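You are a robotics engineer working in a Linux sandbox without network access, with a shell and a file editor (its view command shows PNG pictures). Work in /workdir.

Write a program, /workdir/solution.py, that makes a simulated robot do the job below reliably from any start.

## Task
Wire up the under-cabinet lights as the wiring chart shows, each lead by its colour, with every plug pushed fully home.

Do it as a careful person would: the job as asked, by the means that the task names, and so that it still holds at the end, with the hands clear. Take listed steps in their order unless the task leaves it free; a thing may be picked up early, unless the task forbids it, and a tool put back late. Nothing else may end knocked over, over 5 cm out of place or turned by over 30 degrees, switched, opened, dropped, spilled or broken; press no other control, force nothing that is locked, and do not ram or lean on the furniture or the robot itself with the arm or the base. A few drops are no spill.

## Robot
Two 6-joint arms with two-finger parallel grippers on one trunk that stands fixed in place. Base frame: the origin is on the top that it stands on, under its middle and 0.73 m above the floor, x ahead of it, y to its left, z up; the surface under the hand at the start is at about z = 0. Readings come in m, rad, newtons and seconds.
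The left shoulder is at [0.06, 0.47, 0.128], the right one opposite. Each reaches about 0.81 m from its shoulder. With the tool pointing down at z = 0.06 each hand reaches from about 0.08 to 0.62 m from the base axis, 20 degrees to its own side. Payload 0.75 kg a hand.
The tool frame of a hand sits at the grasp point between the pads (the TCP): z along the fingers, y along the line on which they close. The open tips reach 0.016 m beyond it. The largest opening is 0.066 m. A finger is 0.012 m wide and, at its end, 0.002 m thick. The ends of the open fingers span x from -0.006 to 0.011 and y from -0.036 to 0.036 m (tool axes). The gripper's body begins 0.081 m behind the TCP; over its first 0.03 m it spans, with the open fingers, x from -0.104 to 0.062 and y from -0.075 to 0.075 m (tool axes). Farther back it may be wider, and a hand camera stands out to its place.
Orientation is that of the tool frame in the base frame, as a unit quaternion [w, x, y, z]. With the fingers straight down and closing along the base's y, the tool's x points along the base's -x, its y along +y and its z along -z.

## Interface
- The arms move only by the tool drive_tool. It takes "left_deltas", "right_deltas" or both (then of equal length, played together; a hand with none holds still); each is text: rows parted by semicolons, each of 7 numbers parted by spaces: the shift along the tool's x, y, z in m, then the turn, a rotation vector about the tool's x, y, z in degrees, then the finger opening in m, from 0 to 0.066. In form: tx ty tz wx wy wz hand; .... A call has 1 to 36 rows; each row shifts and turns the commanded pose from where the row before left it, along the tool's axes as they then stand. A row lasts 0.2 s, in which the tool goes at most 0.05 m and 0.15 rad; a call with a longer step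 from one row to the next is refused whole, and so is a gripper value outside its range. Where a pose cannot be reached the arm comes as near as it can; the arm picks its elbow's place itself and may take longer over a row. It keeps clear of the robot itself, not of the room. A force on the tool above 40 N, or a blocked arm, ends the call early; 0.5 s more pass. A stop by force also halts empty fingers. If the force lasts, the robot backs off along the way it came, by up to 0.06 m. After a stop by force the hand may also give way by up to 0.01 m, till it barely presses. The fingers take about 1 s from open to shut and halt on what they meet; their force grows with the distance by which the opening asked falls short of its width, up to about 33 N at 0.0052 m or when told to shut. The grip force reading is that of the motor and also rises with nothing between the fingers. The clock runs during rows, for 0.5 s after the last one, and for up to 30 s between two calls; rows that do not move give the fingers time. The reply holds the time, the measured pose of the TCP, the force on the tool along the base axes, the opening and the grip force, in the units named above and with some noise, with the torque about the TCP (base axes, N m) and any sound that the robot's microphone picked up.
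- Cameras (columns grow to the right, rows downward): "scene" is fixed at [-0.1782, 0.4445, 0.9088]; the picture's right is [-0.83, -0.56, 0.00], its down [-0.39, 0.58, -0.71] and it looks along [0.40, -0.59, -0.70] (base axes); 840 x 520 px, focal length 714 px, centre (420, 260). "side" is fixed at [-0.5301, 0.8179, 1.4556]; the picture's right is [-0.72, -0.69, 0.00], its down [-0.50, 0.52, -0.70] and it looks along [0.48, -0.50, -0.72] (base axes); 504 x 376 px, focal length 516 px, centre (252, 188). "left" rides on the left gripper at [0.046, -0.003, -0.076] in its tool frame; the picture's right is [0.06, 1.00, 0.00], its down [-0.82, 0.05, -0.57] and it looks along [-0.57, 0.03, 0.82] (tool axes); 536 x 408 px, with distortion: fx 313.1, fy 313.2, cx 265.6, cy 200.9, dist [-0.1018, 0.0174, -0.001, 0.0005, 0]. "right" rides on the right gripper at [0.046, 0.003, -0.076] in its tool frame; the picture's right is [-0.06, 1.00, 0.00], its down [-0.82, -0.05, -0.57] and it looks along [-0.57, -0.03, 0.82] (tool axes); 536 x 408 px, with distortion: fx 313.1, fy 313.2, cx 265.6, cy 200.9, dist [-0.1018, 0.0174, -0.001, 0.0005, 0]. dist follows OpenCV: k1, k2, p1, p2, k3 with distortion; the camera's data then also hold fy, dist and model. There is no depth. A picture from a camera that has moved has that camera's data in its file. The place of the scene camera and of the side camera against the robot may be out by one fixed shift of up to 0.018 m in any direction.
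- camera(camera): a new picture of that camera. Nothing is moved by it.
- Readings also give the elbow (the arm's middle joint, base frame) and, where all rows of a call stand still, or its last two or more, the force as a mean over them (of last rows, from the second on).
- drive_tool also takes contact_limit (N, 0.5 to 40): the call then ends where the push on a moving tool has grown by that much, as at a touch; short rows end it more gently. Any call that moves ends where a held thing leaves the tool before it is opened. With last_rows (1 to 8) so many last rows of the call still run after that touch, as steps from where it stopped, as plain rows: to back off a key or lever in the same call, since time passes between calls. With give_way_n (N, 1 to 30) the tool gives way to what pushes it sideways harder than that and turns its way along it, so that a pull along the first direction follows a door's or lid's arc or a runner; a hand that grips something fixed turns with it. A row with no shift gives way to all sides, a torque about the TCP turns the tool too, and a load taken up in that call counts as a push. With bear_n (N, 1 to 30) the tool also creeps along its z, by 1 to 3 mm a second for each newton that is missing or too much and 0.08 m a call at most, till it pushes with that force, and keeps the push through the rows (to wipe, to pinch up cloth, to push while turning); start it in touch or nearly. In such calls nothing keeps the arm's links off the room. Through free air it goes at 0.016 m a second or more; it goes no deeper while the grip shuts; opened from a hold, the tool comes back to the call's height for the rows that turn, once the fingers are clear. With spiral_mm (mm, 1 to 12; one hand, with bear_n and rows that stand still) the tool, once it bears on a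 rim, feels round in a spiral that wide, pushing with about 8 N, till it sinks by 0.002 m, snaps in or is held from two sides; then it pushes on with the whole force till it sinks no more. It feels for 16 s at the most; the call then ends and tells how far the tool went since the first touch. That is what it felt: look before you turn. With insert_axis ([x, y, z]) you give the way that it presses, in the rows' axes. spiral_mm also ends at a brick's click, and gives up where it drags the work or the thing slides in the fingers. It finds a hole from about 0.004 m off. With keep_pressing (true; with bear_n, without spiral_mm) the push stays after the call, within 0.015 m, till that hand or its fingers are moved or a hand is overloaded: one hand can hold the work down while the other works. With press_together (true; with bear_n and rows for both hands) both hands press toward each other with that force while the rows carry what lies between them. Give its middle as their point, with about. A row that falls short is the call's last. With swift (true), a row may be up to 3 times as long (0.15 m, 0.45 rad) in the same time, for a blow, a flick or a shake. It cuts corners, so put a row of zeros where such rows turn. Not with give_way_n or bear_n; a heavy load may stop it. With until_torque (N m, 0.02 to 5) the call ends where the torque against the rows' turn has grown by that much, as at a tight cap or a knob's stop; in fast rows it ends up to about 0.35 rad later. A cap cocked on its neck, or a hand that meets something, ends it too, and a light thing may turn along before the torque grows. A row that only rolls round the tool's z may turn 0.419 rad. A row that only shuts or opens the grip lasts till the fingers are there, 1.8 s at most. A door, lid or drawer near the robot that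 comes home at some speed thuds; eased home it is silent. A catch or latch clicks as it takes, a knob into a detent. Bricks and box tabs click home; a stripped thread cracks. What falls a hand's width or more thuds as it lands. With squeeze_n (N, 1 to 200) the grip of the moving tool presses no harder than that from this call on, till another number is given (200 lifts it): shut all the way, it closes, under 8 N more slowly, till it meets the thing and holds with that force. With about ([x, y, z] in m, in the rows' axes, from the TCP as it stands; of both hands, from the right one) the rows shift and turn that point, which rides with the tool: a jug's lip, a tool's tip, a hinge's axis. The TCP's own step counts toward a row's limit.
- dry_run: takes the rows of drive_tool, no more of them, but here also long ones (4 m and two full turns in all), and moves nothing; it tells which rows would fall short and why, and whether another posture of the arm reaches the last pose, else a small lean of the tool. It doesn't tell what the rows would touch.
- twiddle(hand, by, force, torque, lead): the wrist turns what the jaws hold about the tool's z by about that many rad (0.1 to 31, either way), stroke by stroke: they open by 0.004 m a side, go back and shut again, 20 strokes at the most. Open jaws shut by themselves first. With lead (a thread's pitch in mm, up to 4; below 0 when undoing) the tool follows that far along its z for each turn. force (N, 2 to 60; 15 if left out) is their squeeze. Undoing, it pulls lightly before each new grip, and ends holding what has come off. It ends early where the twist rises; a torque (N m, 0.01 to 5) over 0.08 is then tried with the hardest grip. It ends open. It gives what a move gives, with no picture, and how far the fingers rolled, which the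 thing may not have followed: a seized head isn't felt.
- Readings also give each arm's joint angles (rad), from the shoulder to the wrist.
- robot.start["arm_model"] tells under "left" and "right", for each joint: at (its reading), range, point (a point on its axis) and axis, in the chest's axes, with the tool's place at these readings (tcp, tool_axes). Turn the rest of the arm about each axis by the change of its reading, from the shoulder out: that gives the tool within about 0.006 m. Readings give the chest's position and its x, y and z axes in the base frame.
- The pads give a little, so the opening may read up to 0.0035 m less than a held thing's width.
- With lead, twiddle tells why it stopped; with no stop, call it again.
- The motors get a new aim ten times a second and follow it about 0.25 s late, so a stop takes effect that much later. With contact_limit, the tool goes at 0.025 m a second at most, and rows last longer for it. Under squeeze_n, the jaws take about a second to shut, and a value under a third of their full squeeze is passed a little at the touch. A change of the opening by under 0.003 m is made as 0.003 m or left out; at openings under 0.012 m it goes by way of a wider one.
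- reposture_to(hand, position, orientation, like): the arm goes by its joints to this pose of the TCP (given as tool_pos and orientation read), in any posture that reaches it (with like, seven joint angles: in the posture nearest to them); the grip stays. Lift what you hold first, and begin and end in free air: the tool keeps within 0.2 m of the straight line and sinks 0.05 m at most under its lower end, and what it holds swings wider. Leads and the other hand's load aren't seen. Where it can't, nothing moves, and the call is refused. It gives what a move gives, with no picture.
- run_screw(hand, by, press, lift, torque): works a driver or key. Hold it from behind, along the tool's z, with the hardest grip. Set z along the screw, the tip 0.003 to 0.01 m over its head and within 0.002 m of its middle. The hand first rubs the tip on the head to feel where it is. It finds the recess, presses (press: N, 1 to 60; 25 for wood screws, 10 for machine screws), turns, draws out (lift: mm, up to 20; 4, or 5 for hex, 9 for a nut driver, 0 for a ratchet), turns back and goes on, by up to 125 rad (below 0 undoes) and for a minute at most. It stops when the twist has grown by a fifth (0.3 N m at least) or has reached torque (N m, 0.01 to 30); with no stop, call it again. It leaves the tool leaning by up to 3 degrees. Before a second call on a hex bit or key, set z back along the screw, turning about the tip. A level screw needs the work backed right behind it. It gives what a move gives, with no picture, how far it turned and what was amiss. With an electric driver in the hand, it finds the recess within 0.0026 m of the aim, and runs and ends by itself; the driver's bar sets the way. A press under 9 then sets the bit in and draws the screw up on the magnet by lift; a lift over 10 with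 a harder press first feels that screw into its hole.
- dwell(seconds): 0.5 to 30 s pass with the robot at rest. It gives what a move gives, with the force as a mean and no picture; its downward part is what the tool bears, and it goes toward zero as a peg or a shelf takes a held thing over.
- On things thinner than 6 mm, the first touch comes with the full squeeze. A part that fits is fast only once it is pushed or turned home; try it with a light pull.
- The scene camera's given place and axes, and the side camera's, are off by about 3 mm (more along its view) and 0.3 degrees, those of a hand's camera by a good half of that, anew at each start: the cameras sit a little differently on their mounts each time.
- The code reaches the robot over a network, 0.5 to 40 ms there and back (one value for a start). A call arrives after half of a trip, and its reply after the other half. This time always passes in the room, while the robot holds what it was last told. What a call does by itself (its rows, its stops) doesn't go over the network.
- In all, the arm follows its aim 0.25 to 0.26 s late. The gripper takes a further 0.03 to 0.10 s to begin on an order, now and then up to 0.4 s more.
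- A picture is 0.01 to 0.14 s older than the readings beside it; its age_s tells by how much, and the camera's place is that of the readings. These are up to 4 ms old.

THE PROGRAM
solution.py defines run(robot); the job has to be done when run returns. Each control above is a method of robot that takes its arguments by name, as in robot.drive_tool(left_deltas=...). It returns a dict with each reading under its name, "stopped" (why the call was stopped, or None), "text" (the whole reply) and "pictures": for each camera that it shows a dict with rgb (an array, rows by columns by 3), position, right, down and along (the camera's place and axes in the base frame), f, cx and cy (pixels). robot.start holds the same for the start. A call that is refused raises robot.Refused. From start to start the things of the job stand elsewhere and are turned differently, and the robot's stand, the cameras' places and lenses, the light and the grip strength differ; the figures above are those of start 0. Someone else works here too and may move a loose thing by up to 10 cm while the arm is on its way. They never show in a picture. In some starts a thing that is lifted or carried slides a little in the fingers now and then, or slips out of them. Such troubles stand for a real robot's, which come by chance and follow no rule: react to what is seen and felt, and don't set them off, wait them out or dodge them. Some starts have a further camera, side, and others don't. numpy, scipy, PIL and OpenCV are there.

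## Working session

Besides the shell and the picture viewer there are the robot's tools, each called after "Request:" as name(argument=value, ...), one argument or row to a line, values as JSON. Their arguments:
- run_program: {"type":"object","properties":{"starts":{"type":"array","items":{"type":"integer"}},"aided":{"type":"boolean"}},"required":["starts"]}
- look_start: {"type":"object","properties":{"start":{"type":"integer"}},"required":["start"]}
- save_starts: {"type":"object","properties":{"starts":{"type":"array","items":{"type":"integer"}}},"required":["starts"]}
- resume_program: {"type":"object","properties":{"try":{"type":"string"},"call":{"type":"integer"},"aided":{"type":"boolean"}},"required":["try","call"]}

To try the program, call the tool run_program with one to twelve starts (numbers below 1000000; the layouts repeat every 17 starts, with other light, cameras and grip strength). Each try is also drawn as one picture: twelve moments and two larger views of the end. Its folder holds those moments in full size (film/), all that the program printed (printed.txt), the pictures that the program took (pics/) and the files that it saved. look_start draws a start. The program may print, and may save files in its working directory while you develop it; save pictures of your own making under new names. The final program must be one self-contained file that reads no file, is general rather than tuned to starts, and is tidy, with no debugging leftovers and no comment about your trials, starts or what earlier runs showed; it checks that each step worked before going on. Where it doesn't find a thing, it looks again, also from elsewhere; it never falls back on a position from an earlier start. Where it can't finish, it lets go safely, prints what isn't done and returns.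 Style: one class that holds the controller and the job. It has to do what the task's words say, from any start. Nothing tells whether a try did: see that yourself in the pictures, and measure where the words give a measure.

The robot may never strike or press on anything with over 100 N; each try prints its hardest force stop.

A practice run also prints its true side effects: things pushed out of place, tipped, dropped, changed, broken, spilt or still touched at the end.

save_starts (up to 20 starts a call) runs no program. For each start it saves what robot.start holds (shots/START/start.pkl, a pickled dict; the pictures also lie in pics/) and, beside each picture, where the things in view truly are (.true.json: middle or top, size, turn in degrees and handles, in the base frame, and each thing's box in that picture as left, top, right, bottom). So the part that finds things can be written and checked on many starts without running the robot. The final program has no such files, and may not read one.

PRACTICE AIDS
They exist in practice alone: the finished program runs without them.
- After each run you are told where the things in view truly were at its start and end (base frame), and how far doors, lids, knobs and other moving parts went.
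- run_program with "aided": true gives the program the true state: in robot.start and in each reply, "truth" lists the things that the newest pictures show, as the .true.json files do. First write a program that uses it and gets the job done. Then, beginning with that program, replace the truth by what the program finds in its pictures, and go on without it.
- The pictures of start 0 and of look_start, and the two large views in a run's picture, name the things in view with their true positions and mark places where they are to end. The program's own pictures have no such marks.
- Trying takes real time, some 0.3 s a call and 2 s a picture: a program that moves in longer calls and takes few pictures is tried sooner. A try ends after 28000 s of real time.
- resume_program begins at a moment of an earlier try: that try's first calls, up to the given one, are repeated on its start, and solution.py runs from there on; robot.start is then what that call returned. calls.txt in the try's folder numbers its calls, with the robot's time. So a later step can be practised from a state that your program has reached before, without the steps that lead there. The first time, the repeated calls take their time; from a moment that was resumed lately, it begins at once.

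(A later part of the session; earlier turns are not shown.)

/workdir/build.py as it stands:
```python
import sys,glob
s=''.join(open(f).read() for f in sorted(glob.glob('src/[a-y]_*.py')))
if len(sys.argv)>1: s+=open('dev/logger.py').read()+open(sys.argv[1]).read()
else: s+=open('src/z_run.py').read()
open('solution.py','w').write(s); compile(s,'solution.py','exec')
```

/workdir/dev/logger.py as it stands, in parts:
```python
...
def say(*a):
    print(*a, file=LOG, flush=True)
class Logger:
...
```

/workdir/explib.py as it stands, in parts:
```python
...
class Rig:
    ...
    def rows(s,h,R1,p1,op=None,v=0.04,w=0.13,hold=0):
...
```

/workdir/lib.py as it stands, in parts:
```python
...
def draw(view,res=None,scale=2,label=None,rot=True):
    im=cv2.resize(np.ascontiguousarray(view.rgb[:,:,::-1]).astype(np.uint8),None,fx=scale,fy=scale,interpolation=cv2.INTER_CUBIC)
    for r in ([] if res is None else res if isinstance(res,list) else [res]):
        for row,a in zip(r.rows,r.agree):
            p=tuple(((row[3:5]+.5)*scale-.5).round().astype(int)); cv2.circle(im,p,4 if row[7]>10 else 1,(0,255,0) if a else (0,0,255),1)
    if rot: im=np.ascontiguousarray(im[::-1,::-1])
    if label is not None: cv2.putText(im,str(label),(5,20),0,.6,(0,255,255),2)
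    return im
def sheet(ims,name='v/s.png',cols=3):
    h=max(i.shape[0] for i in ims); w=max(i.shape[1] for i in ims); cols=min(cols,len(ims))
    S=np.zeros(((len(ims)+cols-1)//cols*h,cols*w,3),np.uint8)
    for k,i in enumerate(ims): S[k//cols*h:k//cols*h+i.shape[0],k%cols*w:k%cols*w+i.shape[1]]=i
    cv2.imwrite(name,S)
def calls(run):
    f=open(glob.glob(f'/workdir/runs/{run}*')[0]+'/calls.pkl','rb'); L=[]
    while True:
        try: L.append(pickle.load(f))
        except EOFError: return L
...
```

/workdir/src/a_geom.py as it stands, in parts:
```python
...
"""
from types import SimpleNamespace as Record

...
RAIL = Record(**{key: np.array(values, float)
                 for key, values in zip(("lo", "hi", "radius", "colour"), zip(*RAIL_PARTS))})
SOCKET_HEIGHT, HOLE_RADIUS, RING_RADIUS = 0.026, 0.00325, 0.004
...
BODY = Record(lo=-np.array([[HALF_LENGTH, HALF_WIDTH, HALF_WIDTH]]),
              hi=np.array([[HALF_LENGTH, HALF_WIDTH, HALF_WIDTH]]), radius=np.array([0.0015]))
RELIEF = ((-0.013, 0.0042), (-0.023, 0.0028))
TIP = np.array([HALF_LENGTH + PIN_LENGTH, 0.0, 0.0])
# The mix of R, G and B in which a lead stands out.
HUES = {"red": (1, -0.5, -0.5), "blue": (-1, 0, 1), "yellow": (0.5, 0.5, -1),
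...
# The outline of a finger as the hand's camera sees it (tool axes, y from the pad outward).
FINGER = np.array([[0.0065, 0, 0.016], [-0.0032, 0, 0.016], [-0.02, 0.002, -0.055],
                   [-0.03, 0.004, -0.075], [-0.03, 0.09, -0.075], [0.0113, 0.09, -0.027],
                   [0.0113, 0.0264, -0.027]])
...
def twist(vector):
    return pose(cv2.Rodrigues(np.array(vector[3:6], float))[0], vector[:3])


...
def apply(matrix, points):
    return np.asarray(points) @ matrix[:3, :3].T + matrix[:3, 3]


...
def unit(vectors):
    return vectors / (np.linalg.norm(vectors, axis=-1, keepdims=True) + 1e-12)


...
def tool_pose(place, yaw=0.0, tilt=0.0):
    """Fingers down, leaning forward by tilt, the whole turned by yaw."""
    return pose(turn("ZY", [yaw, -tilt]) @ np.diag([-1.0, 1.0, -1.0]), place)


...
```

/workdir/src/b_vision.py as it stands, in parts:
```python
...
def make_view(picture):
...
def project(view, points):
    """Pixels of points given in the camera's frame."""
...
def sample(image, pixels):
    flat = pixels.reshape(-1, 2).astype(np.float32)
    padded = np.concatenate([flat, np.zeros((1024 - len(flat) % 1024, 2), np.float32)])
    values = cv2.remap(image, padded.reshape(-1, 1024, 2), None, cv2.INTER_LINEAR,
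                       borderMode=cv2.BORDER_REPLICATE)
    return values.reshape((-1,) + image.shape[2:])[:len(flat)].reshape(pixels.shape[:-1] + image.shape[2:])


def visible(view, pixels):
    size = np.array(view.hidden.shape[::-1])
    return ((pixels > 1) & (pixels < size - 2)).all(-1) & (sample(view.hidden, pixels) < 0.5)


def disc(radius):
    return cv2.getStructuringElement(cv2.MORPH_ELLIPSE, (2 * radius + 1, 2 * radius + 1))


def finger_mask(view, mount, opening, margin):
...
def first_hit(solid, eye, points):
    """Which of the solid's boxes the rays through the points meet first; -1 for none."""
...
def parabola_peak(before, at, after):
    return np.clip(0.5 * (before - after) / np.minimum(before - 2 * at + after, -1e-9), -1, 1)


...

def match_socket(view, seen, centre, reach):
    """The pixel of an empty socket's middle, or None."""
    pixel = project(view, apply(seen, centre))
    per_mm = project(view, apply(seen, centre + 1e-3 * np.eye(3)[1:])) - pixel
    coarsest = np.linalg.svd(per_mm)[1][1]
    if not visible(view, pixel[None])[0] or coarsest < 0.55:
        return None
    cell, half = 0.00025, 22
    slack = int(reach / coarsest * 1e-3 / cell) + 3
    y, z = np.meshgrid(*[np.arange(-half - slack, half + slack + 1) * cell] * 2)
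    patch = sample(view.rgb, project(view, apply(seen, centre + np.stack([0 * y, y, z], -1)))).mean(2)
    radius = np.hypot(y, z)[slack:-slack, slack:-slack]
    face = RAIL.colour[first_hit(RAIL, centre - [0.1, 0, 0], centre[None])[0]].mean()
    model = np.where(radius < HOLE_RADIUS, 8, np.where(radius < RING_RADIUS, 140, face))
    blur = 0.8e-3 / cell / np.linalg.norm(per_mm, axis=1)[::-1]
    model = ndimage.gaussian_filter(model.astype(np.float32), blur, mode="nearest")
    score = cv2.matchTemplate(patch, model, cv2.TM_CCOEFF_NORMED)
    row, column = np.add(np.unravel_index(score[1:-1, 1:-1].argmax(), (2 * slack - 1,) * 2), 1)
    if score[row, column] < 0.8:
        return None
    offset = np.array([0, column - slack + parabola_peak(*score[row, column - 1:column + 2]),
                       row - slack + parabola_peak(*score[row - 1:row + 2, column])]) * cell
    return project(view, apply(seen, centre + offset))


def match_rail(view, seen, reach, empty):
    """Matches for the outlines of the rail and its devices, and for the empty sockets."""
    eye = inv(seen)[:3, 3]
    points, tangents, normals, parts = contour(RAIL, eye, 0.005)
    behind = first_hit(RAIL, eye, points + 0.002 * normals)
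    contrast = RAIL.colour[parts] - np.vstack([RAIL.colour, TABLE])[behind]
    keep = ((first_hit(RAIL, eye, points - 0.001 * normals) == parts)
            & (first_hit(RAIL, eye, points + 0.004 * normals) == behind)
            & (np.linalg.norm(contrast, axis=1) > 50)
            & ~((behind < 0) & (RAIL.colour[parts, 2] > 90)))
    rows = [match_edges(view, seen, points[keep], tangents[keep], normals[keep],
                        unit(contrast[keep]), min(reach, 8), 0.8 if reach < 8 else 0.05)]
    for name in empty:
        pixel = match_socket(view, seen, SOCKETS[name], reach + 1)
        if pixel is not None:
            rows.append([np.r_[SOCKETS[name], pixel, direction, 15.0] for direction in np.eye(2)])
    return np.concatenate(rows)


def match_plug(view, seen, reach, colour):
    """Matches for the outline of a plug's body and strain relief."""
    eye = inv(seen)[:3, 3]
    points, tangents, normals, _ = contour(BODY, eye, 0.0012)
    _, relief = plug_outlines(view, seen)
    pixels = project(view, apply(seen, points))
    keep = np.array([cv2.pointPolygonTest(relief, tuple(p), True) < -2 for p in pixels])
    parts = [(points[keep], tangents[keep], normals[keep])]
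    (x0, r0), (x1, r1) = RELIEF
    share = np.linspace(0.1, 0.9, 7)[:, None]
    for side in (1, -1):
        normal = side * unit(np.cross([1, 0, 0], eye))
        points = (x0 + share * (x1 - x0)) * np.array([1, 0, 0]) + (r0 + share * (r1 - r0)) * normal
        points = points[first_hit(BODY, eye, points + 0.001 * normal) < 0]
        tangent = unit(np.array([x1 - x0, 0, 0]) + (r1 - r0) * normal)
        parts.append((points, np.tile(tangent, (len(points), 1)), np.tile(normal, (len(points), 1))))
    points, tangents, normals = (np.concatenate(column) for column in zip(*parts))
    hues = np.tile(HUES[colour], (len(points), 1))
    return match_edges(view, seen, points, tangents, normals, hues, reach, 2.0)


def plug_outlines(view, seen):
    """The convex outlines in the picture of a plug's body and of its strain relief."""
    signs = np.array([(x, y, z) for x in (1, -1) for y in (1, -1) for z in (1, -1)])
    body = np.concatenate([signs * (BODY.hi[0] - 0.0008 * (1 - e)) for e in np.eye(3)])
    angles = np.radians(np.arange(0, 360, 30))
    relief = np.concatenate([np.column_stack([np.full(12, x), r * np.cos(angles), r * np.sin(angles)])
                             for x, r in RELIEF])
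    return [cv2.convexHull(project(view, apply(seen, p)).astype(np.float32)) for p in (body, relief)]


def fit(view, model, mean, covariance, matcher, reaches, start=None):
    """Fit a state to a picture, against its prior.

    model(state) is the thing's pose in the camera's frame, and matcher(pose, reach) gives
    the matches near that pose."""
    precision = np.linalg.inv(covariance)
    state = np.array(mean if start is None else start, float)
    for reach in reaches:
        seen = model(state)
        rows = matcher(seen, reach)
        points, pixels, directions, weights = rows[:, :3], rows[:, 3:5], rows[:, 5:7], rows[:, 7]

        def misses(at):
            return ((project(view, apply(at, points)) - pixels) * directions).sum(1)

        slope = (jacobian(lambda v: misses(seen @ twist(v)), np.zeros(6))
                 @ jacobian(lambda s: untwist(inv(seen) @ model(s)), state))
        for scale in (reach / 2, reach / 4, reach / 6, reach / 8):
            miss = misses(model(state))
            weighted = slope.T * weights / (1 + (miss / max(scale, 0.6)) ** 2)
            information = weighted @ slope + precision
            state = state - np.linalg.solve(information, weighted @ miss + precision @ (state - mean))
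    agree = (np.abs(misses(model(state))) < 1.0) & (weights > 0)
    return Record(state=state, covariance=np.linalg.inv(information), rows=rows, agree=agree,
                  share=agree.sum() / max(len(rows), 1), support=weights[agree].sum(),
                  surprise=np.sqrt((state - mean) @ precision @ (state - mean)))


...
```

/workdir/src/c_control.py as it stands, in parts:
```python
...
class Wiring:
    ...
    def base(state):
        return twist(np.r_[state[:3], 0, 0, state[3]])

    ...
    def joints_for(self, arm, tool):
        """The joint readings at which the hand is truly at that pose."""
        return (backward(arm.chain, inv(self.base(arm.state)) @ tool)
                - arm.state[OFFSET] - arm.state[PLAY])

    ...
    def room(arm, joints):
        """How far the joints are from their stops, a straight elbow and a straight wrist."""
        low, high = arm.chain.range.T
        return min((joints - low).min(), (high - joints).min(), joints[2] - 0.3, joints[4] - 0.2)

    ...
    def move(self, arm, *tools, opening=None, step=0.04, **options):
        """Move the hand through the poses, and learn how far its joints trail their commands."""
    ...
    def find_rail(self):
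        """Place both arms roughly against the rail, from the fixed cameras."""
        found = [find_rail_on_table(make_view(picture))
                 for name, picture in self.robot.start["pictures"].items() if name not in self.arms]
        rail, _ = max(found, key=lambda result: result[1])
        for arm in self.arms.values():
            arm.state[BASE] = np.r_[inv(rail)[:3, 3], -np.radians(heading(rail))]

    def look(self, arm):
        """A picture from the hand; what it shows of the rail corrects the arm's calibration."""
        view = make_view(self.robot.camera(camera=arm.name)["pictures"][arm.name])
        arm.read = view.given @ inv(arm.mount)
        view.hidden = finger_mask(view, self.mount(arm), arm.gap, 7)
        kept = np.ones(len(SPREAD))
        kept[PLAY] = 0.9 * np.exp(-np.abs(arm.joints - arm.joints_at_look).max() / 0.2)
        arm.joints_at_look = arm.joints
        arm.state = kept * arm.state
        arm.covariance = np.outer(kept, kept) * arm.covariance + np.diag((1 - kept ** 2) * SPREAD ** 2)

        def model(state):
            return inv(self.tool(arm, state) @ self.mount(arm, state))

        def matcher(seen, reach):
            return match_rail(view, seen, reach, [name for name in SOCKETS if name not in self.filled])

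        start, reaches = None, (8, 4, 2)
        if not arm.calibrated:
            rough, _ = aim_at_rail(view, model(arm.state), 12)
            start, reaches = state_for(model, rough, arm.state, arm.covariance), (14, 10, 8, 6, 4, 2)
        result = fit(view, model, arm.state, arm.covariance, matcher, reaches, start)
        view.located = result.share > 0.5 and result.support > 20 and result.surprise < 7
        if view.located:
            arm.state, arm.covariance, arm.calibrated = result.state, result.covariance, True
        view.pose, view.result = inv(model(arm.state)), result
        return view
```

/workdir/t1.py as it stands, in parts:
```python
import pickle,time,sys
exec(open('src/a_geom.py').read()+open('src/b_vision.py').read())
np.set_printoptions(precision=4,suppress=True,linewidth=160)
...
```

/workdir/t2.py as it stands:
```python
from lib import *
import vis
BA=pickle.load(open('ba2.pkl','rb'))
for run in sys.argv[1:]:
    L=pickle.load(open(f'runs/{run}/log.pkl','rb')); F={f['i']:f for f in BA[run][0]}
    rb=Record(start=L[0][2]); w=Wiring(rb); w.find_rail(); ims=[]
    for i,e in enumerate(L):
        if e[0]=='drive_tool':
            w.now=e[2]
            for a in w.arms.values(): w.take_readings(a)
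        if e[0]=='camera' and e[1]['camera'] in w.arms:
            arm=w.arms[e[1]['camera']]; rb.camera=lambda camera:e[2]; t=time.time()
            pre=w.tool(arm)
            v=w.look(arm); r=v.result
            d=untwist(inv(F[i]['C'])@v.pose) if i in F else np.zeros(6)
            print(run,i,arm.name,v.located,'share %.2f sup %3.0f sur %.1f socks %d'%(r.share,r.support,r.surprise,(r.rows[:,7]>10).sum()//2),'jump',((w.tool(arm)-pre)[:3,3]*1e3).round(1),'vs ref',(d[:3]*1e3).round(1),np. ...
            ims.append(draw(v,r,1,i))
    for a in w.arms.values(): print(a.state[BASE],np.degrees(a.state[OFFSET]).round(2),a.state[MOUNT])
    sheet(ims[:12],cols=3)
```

View /workdir/v/s.png

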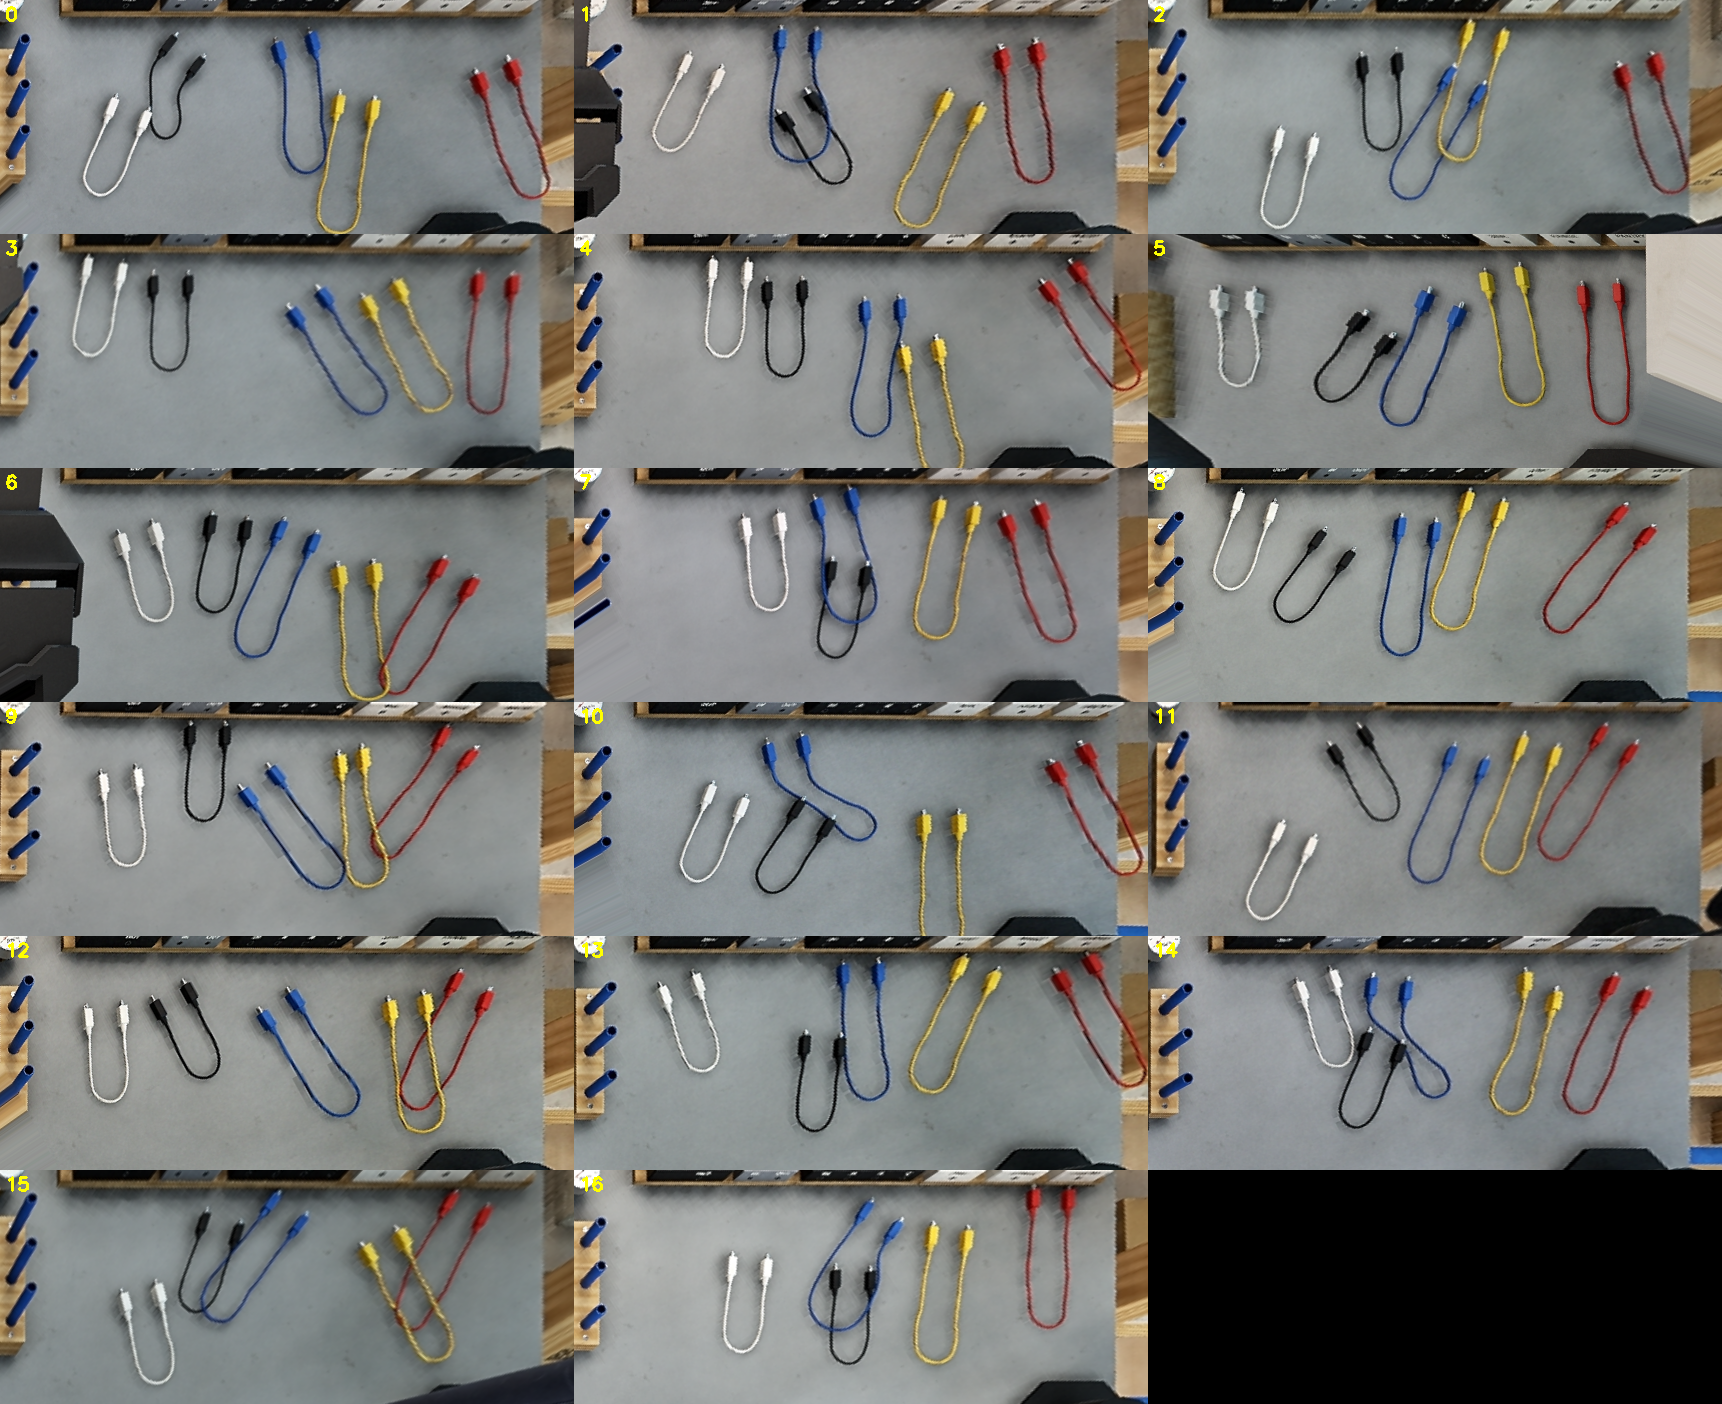

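```bash
cd /workdir && cat > t4.py <<'EOF'
from lib import *
L=calls('004'); rb=Record(start=L[0][2]); w=Wiring(rb); arm=w.arms['right']; ims=[]
for i in (4,9,14,51,99,112):
    o=[e for e in L[:i] if 'right_opening' in e[2]][-1][2]; v=make_view(L[i][2]['pictures']['right'])
    m=finger_mask(v,arm.mount,o['right_opening'],1)
    v.rgb=255*(v.rgb/255)**.5
    im=draw(v,None,1.2,i); mm=cv2.resize(m,im.shape[1::-1])[::-1,::-1]>.5
    im[mm^ndimage.binary_erosion(mm)]=(0,0,255); ims.append(im)
sheet(ims,cols=3)
EOF
python3 t4.py
```

```text
(no output)
```

View /workdir/v/s.png

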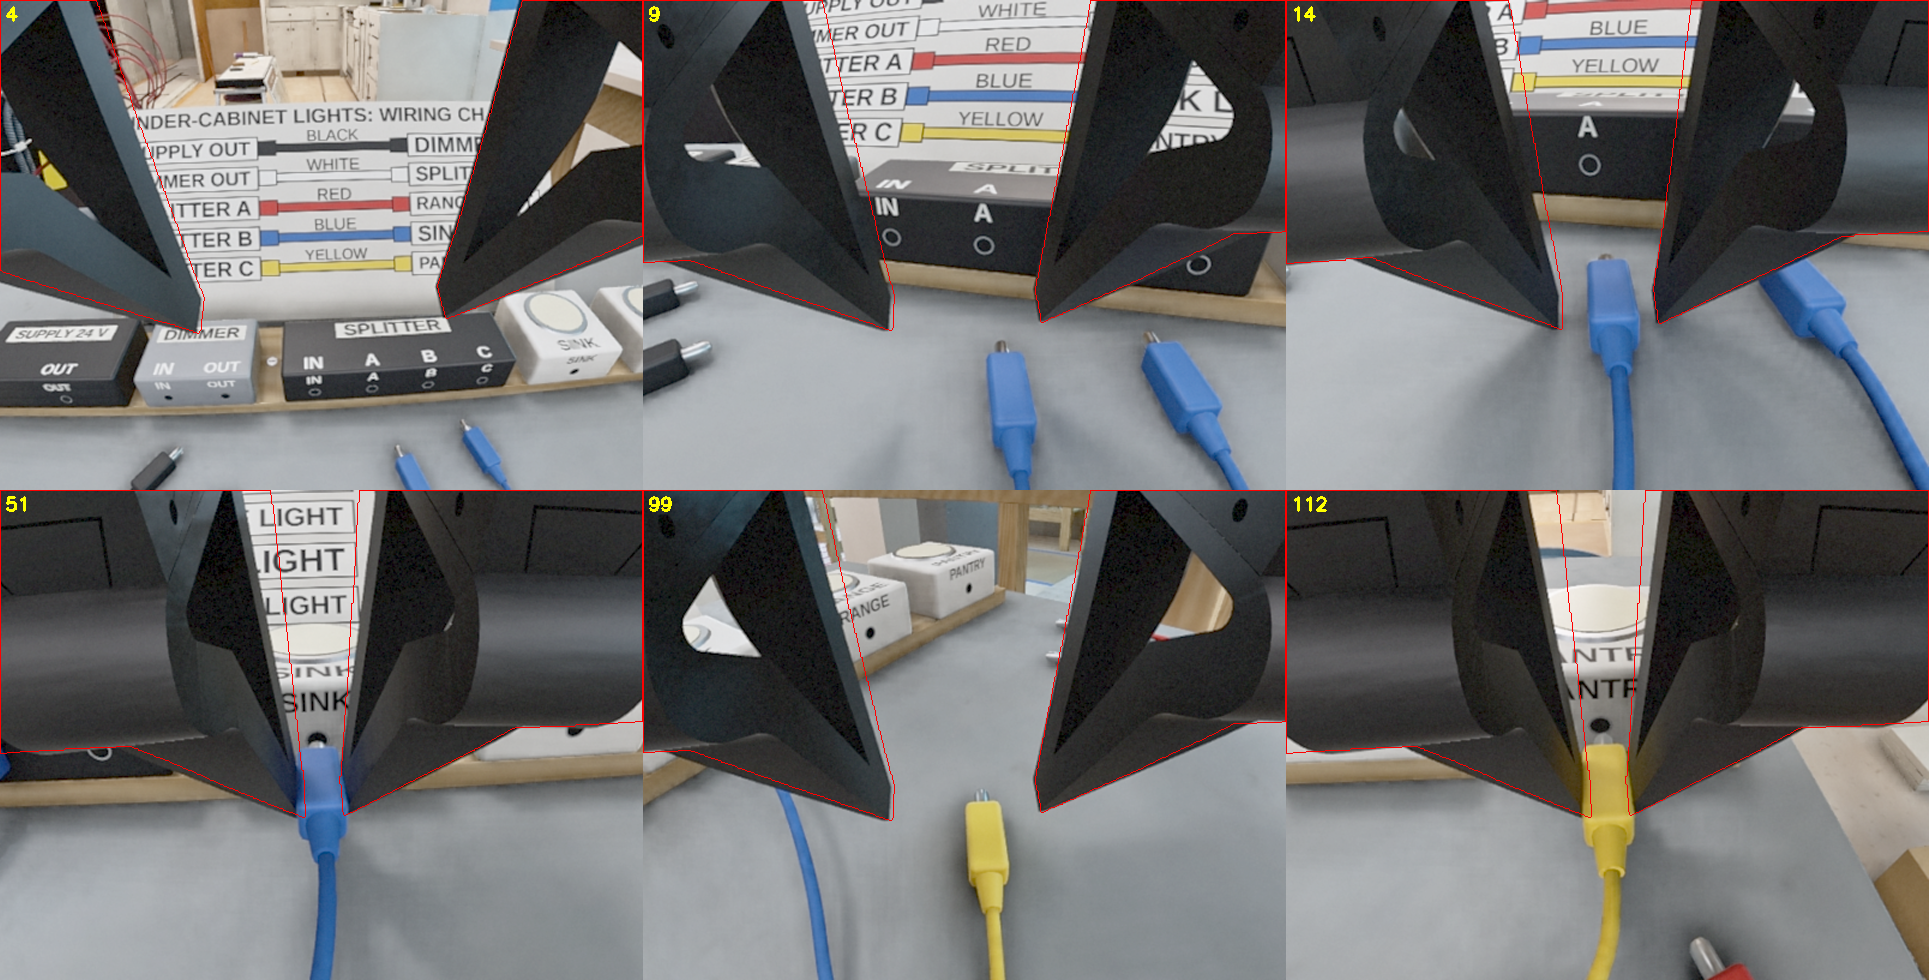

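```bash
cd /workdir && python3 - <<'EOF'
p='src/a_geom.py'; s=open(p).read()
s=s.replace('''[-0.02, 0.002, -0.055],
                   [-0.03, 0.004, -0.075]''','''[-0.02, 0.0055, -0.055],
                   [-0.03, 0.008, -0.075]''')
open(p,'w').write(s)
p='src/b_vision.py'; s=open(p).read()
a=s.index('def match_socket'); b=s.index('def match_rail')
s=s[:a]+'''def correlate(patch, weight, model):
    """The normalised correlation with the model over the unhidden part, at each offset."""
    def total(image, kernel):
        return cv2.matchTemplate(image, kernel, cv2.TM_CCORR)

    patch, model, ones = weight * (patch - patch.mean()), model - model.mean(), np.ones_like(model)
    count = total(weight, ones) + 1e-3
    a, b = total(patch, ones), total(weight, model)
    spreads = (total(patch * patch, ones) - a * a / count) * (total(weight, model * model) - b * b / count)
    score = (total(patch, model) - a * b / count) / np.sqrt(np.maximum(spreads, 1.0))
    return score, count / model.size


def match_socket(view, seen, centre, reach):
    """The pixel of an empty socket's middle, or None."""
    pixel = project(view, apply(seen, centre))
    per_mm = project(view, apply(seen, centre + 1e-3 * np.eye(3)[1:])) - pixel
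    coarsest = np.linalg.svd(per_mm)[1][1]
    if coarsest < 0.55 or np.abs(pixel - view.centre).max() > view.centre[0]:
        return None
    cell, half = 0.00025, 22
    slack = int(reach / coarsest * 1e-3 / cell) + 3
    y, z = np.meshgrid(*[np.arange(-half - slack, half + slack + 1) * cell] * 2)
    pixels = project(view, apply(seen, centre + np.stack([0 * y, y, z], -1)))
    radius = np.hypot(y, z)[slack:-slack, slack:-slack]
    face = RAIL.colour[first_hit(RAIL, centre - [0.1, 0, 0], centre[None])[0]].mean()
    model = np.where(radius < HOLE_RADIUS, 8, np.where(radius < RING_RADIUS, 140, face))
    blur = 0.8e-3 / cell / np.linalg.norm(per_mm, axis=1)[::-1]
    model = ndimage.gaussian_filter(model.astype(np.float32), blur, mode="nearest")
    score, shown = correlate(sample(view.rgb, pixels).mean(2), visible(view, pixels).astype(np.float32), model)
    score[shown < 0.35] = 0
    row, column = np.add(np.unravel_index(score[1:-1, 1:-1].argmax(), (2 * slack - 1,) * 2), 1)
    if score[row, column] < 0.8 or score[row - 1:row + 2, column - 1:column + 2].min() <= 0:
        return None
    offset = np.array([0, column - slack + parabola_peak(*score[row, column - 1:column + 2]),
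                       row - slack + parabola_peak(*score[row - 1:row + 2, column])]) * cell
    return project(view, apply(seen, centre + offset))


'''+s[b:]
a=s.index('def plug_outlines'); b=s.index('def fit(')
s=s[:a]+'''def plug_outlines(view, seen):
    """The convex outlines in the picture of a plug's body, strain relief, cable end and pin."""
    return [cv2.convexHull(project(view, apply(seen, part)).astype(np.float32)) for part in PLUG_PARTS]


def hide_plug(view, seen, margin):
    mask = np.zeros(view.hidden.shape, np.uint8)
    for outline in plug_outlines(view, seen):
        cv2.fillConvexPoly(mask, outline.round().astype(np.int32), 1)
    view.hidden = np.maximum(view.hidden, cv2.dilate(mask, disc(margin)))


'''+s[b:]
s=s.replace("    _, relief = plug_outlines(view, seen)\n","    relief = plug_outlines(view, seen)[1]\n")
open(p,'w').write(s)
p='src/a_geom.py'; s=open(p).read()
s=s.replace('''# The mix of R''','''PLUG_PARTS = [np.array([signs * (BODY.hi[0] - 0.0008 * (1 - axis))
                        for signs in product((1, -1), repeat=3) for axis in np.eye(3)])]
PLUG_PARTS += [np.array([(x, r * np.cos(a), r * np.sin(a)) for x, r in ends for a in np.arange(12) * np.pi / 6])
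               for ends in (RELIEF, ((-0.023, 0.0018), (-0.038, 0.0018)), ((0.013, 0.0028), (0.023, 0.0028)))]
# The mix of R''')
s=s.replace("from types import","from itertools import product\nfrom types import")
open(p,'w').write(s)
p='src/c_control.py'; s=open(p).read()
s=s.replace("arm.gap, 7)","arm.gap, 4)")
s=s.replace("result.share > 0.5 and result.support > 20 and result.surprise < 7","result.share > (0.35 if arm.calibrated else 0.6) and result.support > 12 and result.surprise < 7")
s+='''
    def viewpoint(self, arm, spot, distance):
        """A pose over a spot of the table, leaning toward the shoulder no more than reach demands."""
        spot = np.r_[spot[:2], 0.0]
        axis = unit(np.cross([0, 0, 1], apply(self.base(arm.state), arm.chain.shoulder) - spot))
        for lean in np.radians(np.arange(0, 46, 5)):
            tool = twist(np.r_[spot, lean * axis]) @ tool_pose((0, 0, distance), 0, -10)
            if self.room(arm, self.joints_for(arm, tool)) > 0.1:
                return tool
        return None
'''
open(p,'w').write(s)
EOF
cat > dev/e2.py <<'EOF'
def run(robot):
    r=Logger(robot); w=Wiring(r); w.find_rail(); arm=w.arms['right']
    def look(tag=''):
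        v=w.look(arm); x=v.result
        say(r.n,'look',tag,v.located,'share %.2f sup %.0f sur %.1f socks %d'%(x.share,x.support,x.surprise,(x.rows[:,7]>10).sum()//2)); return v
    for T in (tool_pose((-.08,-.12,.2),0,15),tool_pose((-.08,.14,.2),0,20),tool_pose((-.07,.03,.11),0,35)):
        w.move(arm,T); look()
    for y in np.linspace(-.28,.34,5):
        T=w.viewpoint(arm,(-.19,y),.18); say(y,T[:3,3]); w.move(arm,T); look('station')
    for t in r.start['truth']:
        if t['name'] in('white plug','black plug'):
            P=apply(w.base(arm.state),t['centre']); T=w.viewpoint(arm,P,.1)
            if T is not None and T[1,3]<.34: w.move(arm,T); look('close')
EOF
python3 build.py dev/e2.py; python3 t2.py 003_start1 | cut -c1-140 | tail -32
```

```text
003_start1 22 right True share 0.62 sup  67 sur 0.6 socks 1 jump [ 0.3  0.2 -1.3] vs ref [ 0.5  0.2 -0.3] [-0.32 -0.17 -0.17] 0.09s
003_start1 24 right True share 0.74 sup  79 sur 0.7 socks 1 jump [ 0.  -0.5 -0.6] vs ref [ 0.   2.2 -2.3] [ 0.38 -0.09 -0.09] 0.08s
003_start1 26 right True share 0.77 sup  85 sur 0.4 socks 1 jump [ 0.1  0.3 -0.1] vs ref [ 0.4  1.1 -0.7] [ 0.01 -0.18  0.02] 0.09s
003_start1 28 right True share 0.74 sup 137 sur 1.0 socks 3 jump [ 0.5 -0.5  0.1] vs ref [0.2 0.7 0.3] [-0.12 -0.09 -0.03] 0.11s
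003_start1 30 right True share 0.69 sup 109 sur 0.9 socks 2 jump [-0.5 -0.3 -0.9] vs ref [ 0.4  1.3 -0.6] [ 0.1  -0.23 -0.04] 0.10s
003_start1 32 right True share 0.82 sup 105 sur 0.6 socks 2 jump [0.3 1.1 0.6] vs ref [-0.2  1.2 -1.2] [ 0.06  0.03 -0.01] 0.09s
003_start1 34 right True share 0.70 sup 109 sur 0.7 socks 2 jump [-0.6  0.5 -1. ] vs ref [ 0.2  1.2 -0.3] [-0.04 -0.15 -0.  ] 0.09s
003_start1 36 right True share 0.81 sup 106 sur 0.8 socks 2 jump [0.3 2.3 1.4] vs ref [-0.7  0.9 -0.7] [-0.18  0.19  0.03] 0.10s
003_start1 38 right True share 0.72 sup 112 sur 0.9 socks 2 jump [-0.1  0.3  0.2] vs ref [-0.5  0.7 -0.2] [-0.27  0.13  0.12] 0.10s
003_start1 40 right True share 0.69 sup 107 sur 1.0 socks 2 jump [-1.2 -1.5 -0.5] vs ref [-0.   1.  -0.5] [-0.15 -0.    0.08] 0.10s
003_start1 42 right True share 0.66 sup  99 sur 0.9 socks 2 jump [-0.3  0.8 -0.4] vs ref [-0.3  0.9 -0.6] [-0.14  0.1  -0.02] 0.09s
003_start1 44 right True share 0.66 sup  73 sur 0.8 socks 1 jump [ 0.   0.3 -0.8] vs ref [-0.1  1.2 -0.5] [-0.03  0.02 -0.02] 0.08s
003_start1 46 right True share 0.64 sup  72 sur 0.4 socks 1 jump [0.5 0.1 0. ] vs ref [0. 0. 0.] [0. 0. 0.] 0.07s
003_start1 48 right True share 0.73 sup 100 sur 1.2 socks 2 jump [ 1.  -0.7  1.3] vs ref [0. 0. 0.] [0. 0. 0.] 0.07s
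003_start1 50 right True share 0.61 sup  90 sur 1.6 socks 2 jump [0. 0. 0.] vs ref [0. 0. 0.] [0. 0. 0.] 0.07s
003_start1 52 right True share 0.68 sup  92 sur 1.1 socks 2 jump [ 0.1 -1.3  0. ] vs ref [0. 0. 0.] [0. 0. 0.] 0.11s
003_start1 54 right True share 0.38 sup  43 sur 0.6 socks 1 jump [0.4 0.5 0.4] vs ref [0. 0. 0.] [0. 0. 0.] 0.12s
003_start1 56 right True share 0.82 sup  53 sur 1.0 socks 1 jump [-0.3  1.3 -0.8] vs ref [0. 0. 0.] [0. 0. 0.] 0.06s
003_start1 59 right True share 0.80 sup  52 sur 0.7 socks 1 jump [1.2 0.  0.4] vs ref [0. 0. 0.] [0. 0. 0.] 0.06s
003_start1 62 right True share 0.77 sup  51 sur 0.4 socks 1 jump [ 0.2 -0.4 -0.1] vs ref [0. 0. 0.] [0. 0. 0.] 0.06s
003_start1 65 right True share 0.73 sup  55 sur 0.2 socks 1 jump [ 0.7 -0.2  0.2] vs ref [0. 0. 0.] [0. 0. 0.] 0.06s
003_start1 68 right True share 0.75 sup  49 sur 0.5 socks 1 jump [ 0.5  0.3 -0.2] vs ref [0. 0. 0.] [0. 0. 0.] 0.06s
003_start1 71 right True share 0.70 sup  49 sur 0.5 socks 1 jump [ 0.6 -0.2  0.4] vs ref [0. 0. 0.] [0. 0. 0.] 0.06s
003_start1 74 right True share 0.74 sup  50 sur 0.3 socks 1 jump [-0.5 -0.1 -0. ] vs ref [0. 0. 0.] [0. 0. 0.] 0.06s
003_start1 78 left True share 0.82 sup 167 sur 0.9 socks 2 jump [-0.7 -4.1  0.5] vs ref [-0.8  2.6 -1.1] [0.25 0.18 0.06] 0.51s
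003_start1 80 left True share 0.87 sup 187 sur 0.5 socks 3 jump [-1.4 -1.3 -0.4] vs ref [-0.   0.6 -0.8] [-0.19 -0.   -0.03] 0.09s
003_start1 82 left True share 0.88 sup  96 sur 0.5 socks 1 jump [ 1.   0.  -0.2] vs ref [ 0.2  1.1 -0.4] [-0.05 -0.09 -0.06] 0.14s
003_start1 84 left True share 0.76 sup 121 sur 0.7 socks 2 jump [ 1.7  0.7 -0.7] vs ref [-0.   0.9 -0.5] [-0.12 -0.02 -0.02] 0.16s
003_start1 86 left True share 0.70 sup  76 sur 1.0 socks 1 jump [-0.2 -1.9  0.5] vs ref [ 1.1  1.3 -1.3] [ 0.   -0.34 -0.06] 0.11s
003_start1 88 left True share 0.91 sup  86 sur 1.4 socks 1 jump [ 0.7  1.  -0.2] vs ref [-0.1  1.1 -1. ] [-0.03  0.01  0.07] 0.07s
[-0.4424  0.2325  0.002  -0.0057] [-0.03  0.33 -0.29  0.84  3.06 -5.55] [-0.0003  0.0008 -0.0004 -0.0016  0.0015  0.0005]
[-0.4545  0.2377 -0.     -0.0109] [-0.06  0.07 -0.2  -0.06  0.89  2.11] [ 0.0004  0.0002  0.0007  0.0013 -0.0006 -0.0008]
```

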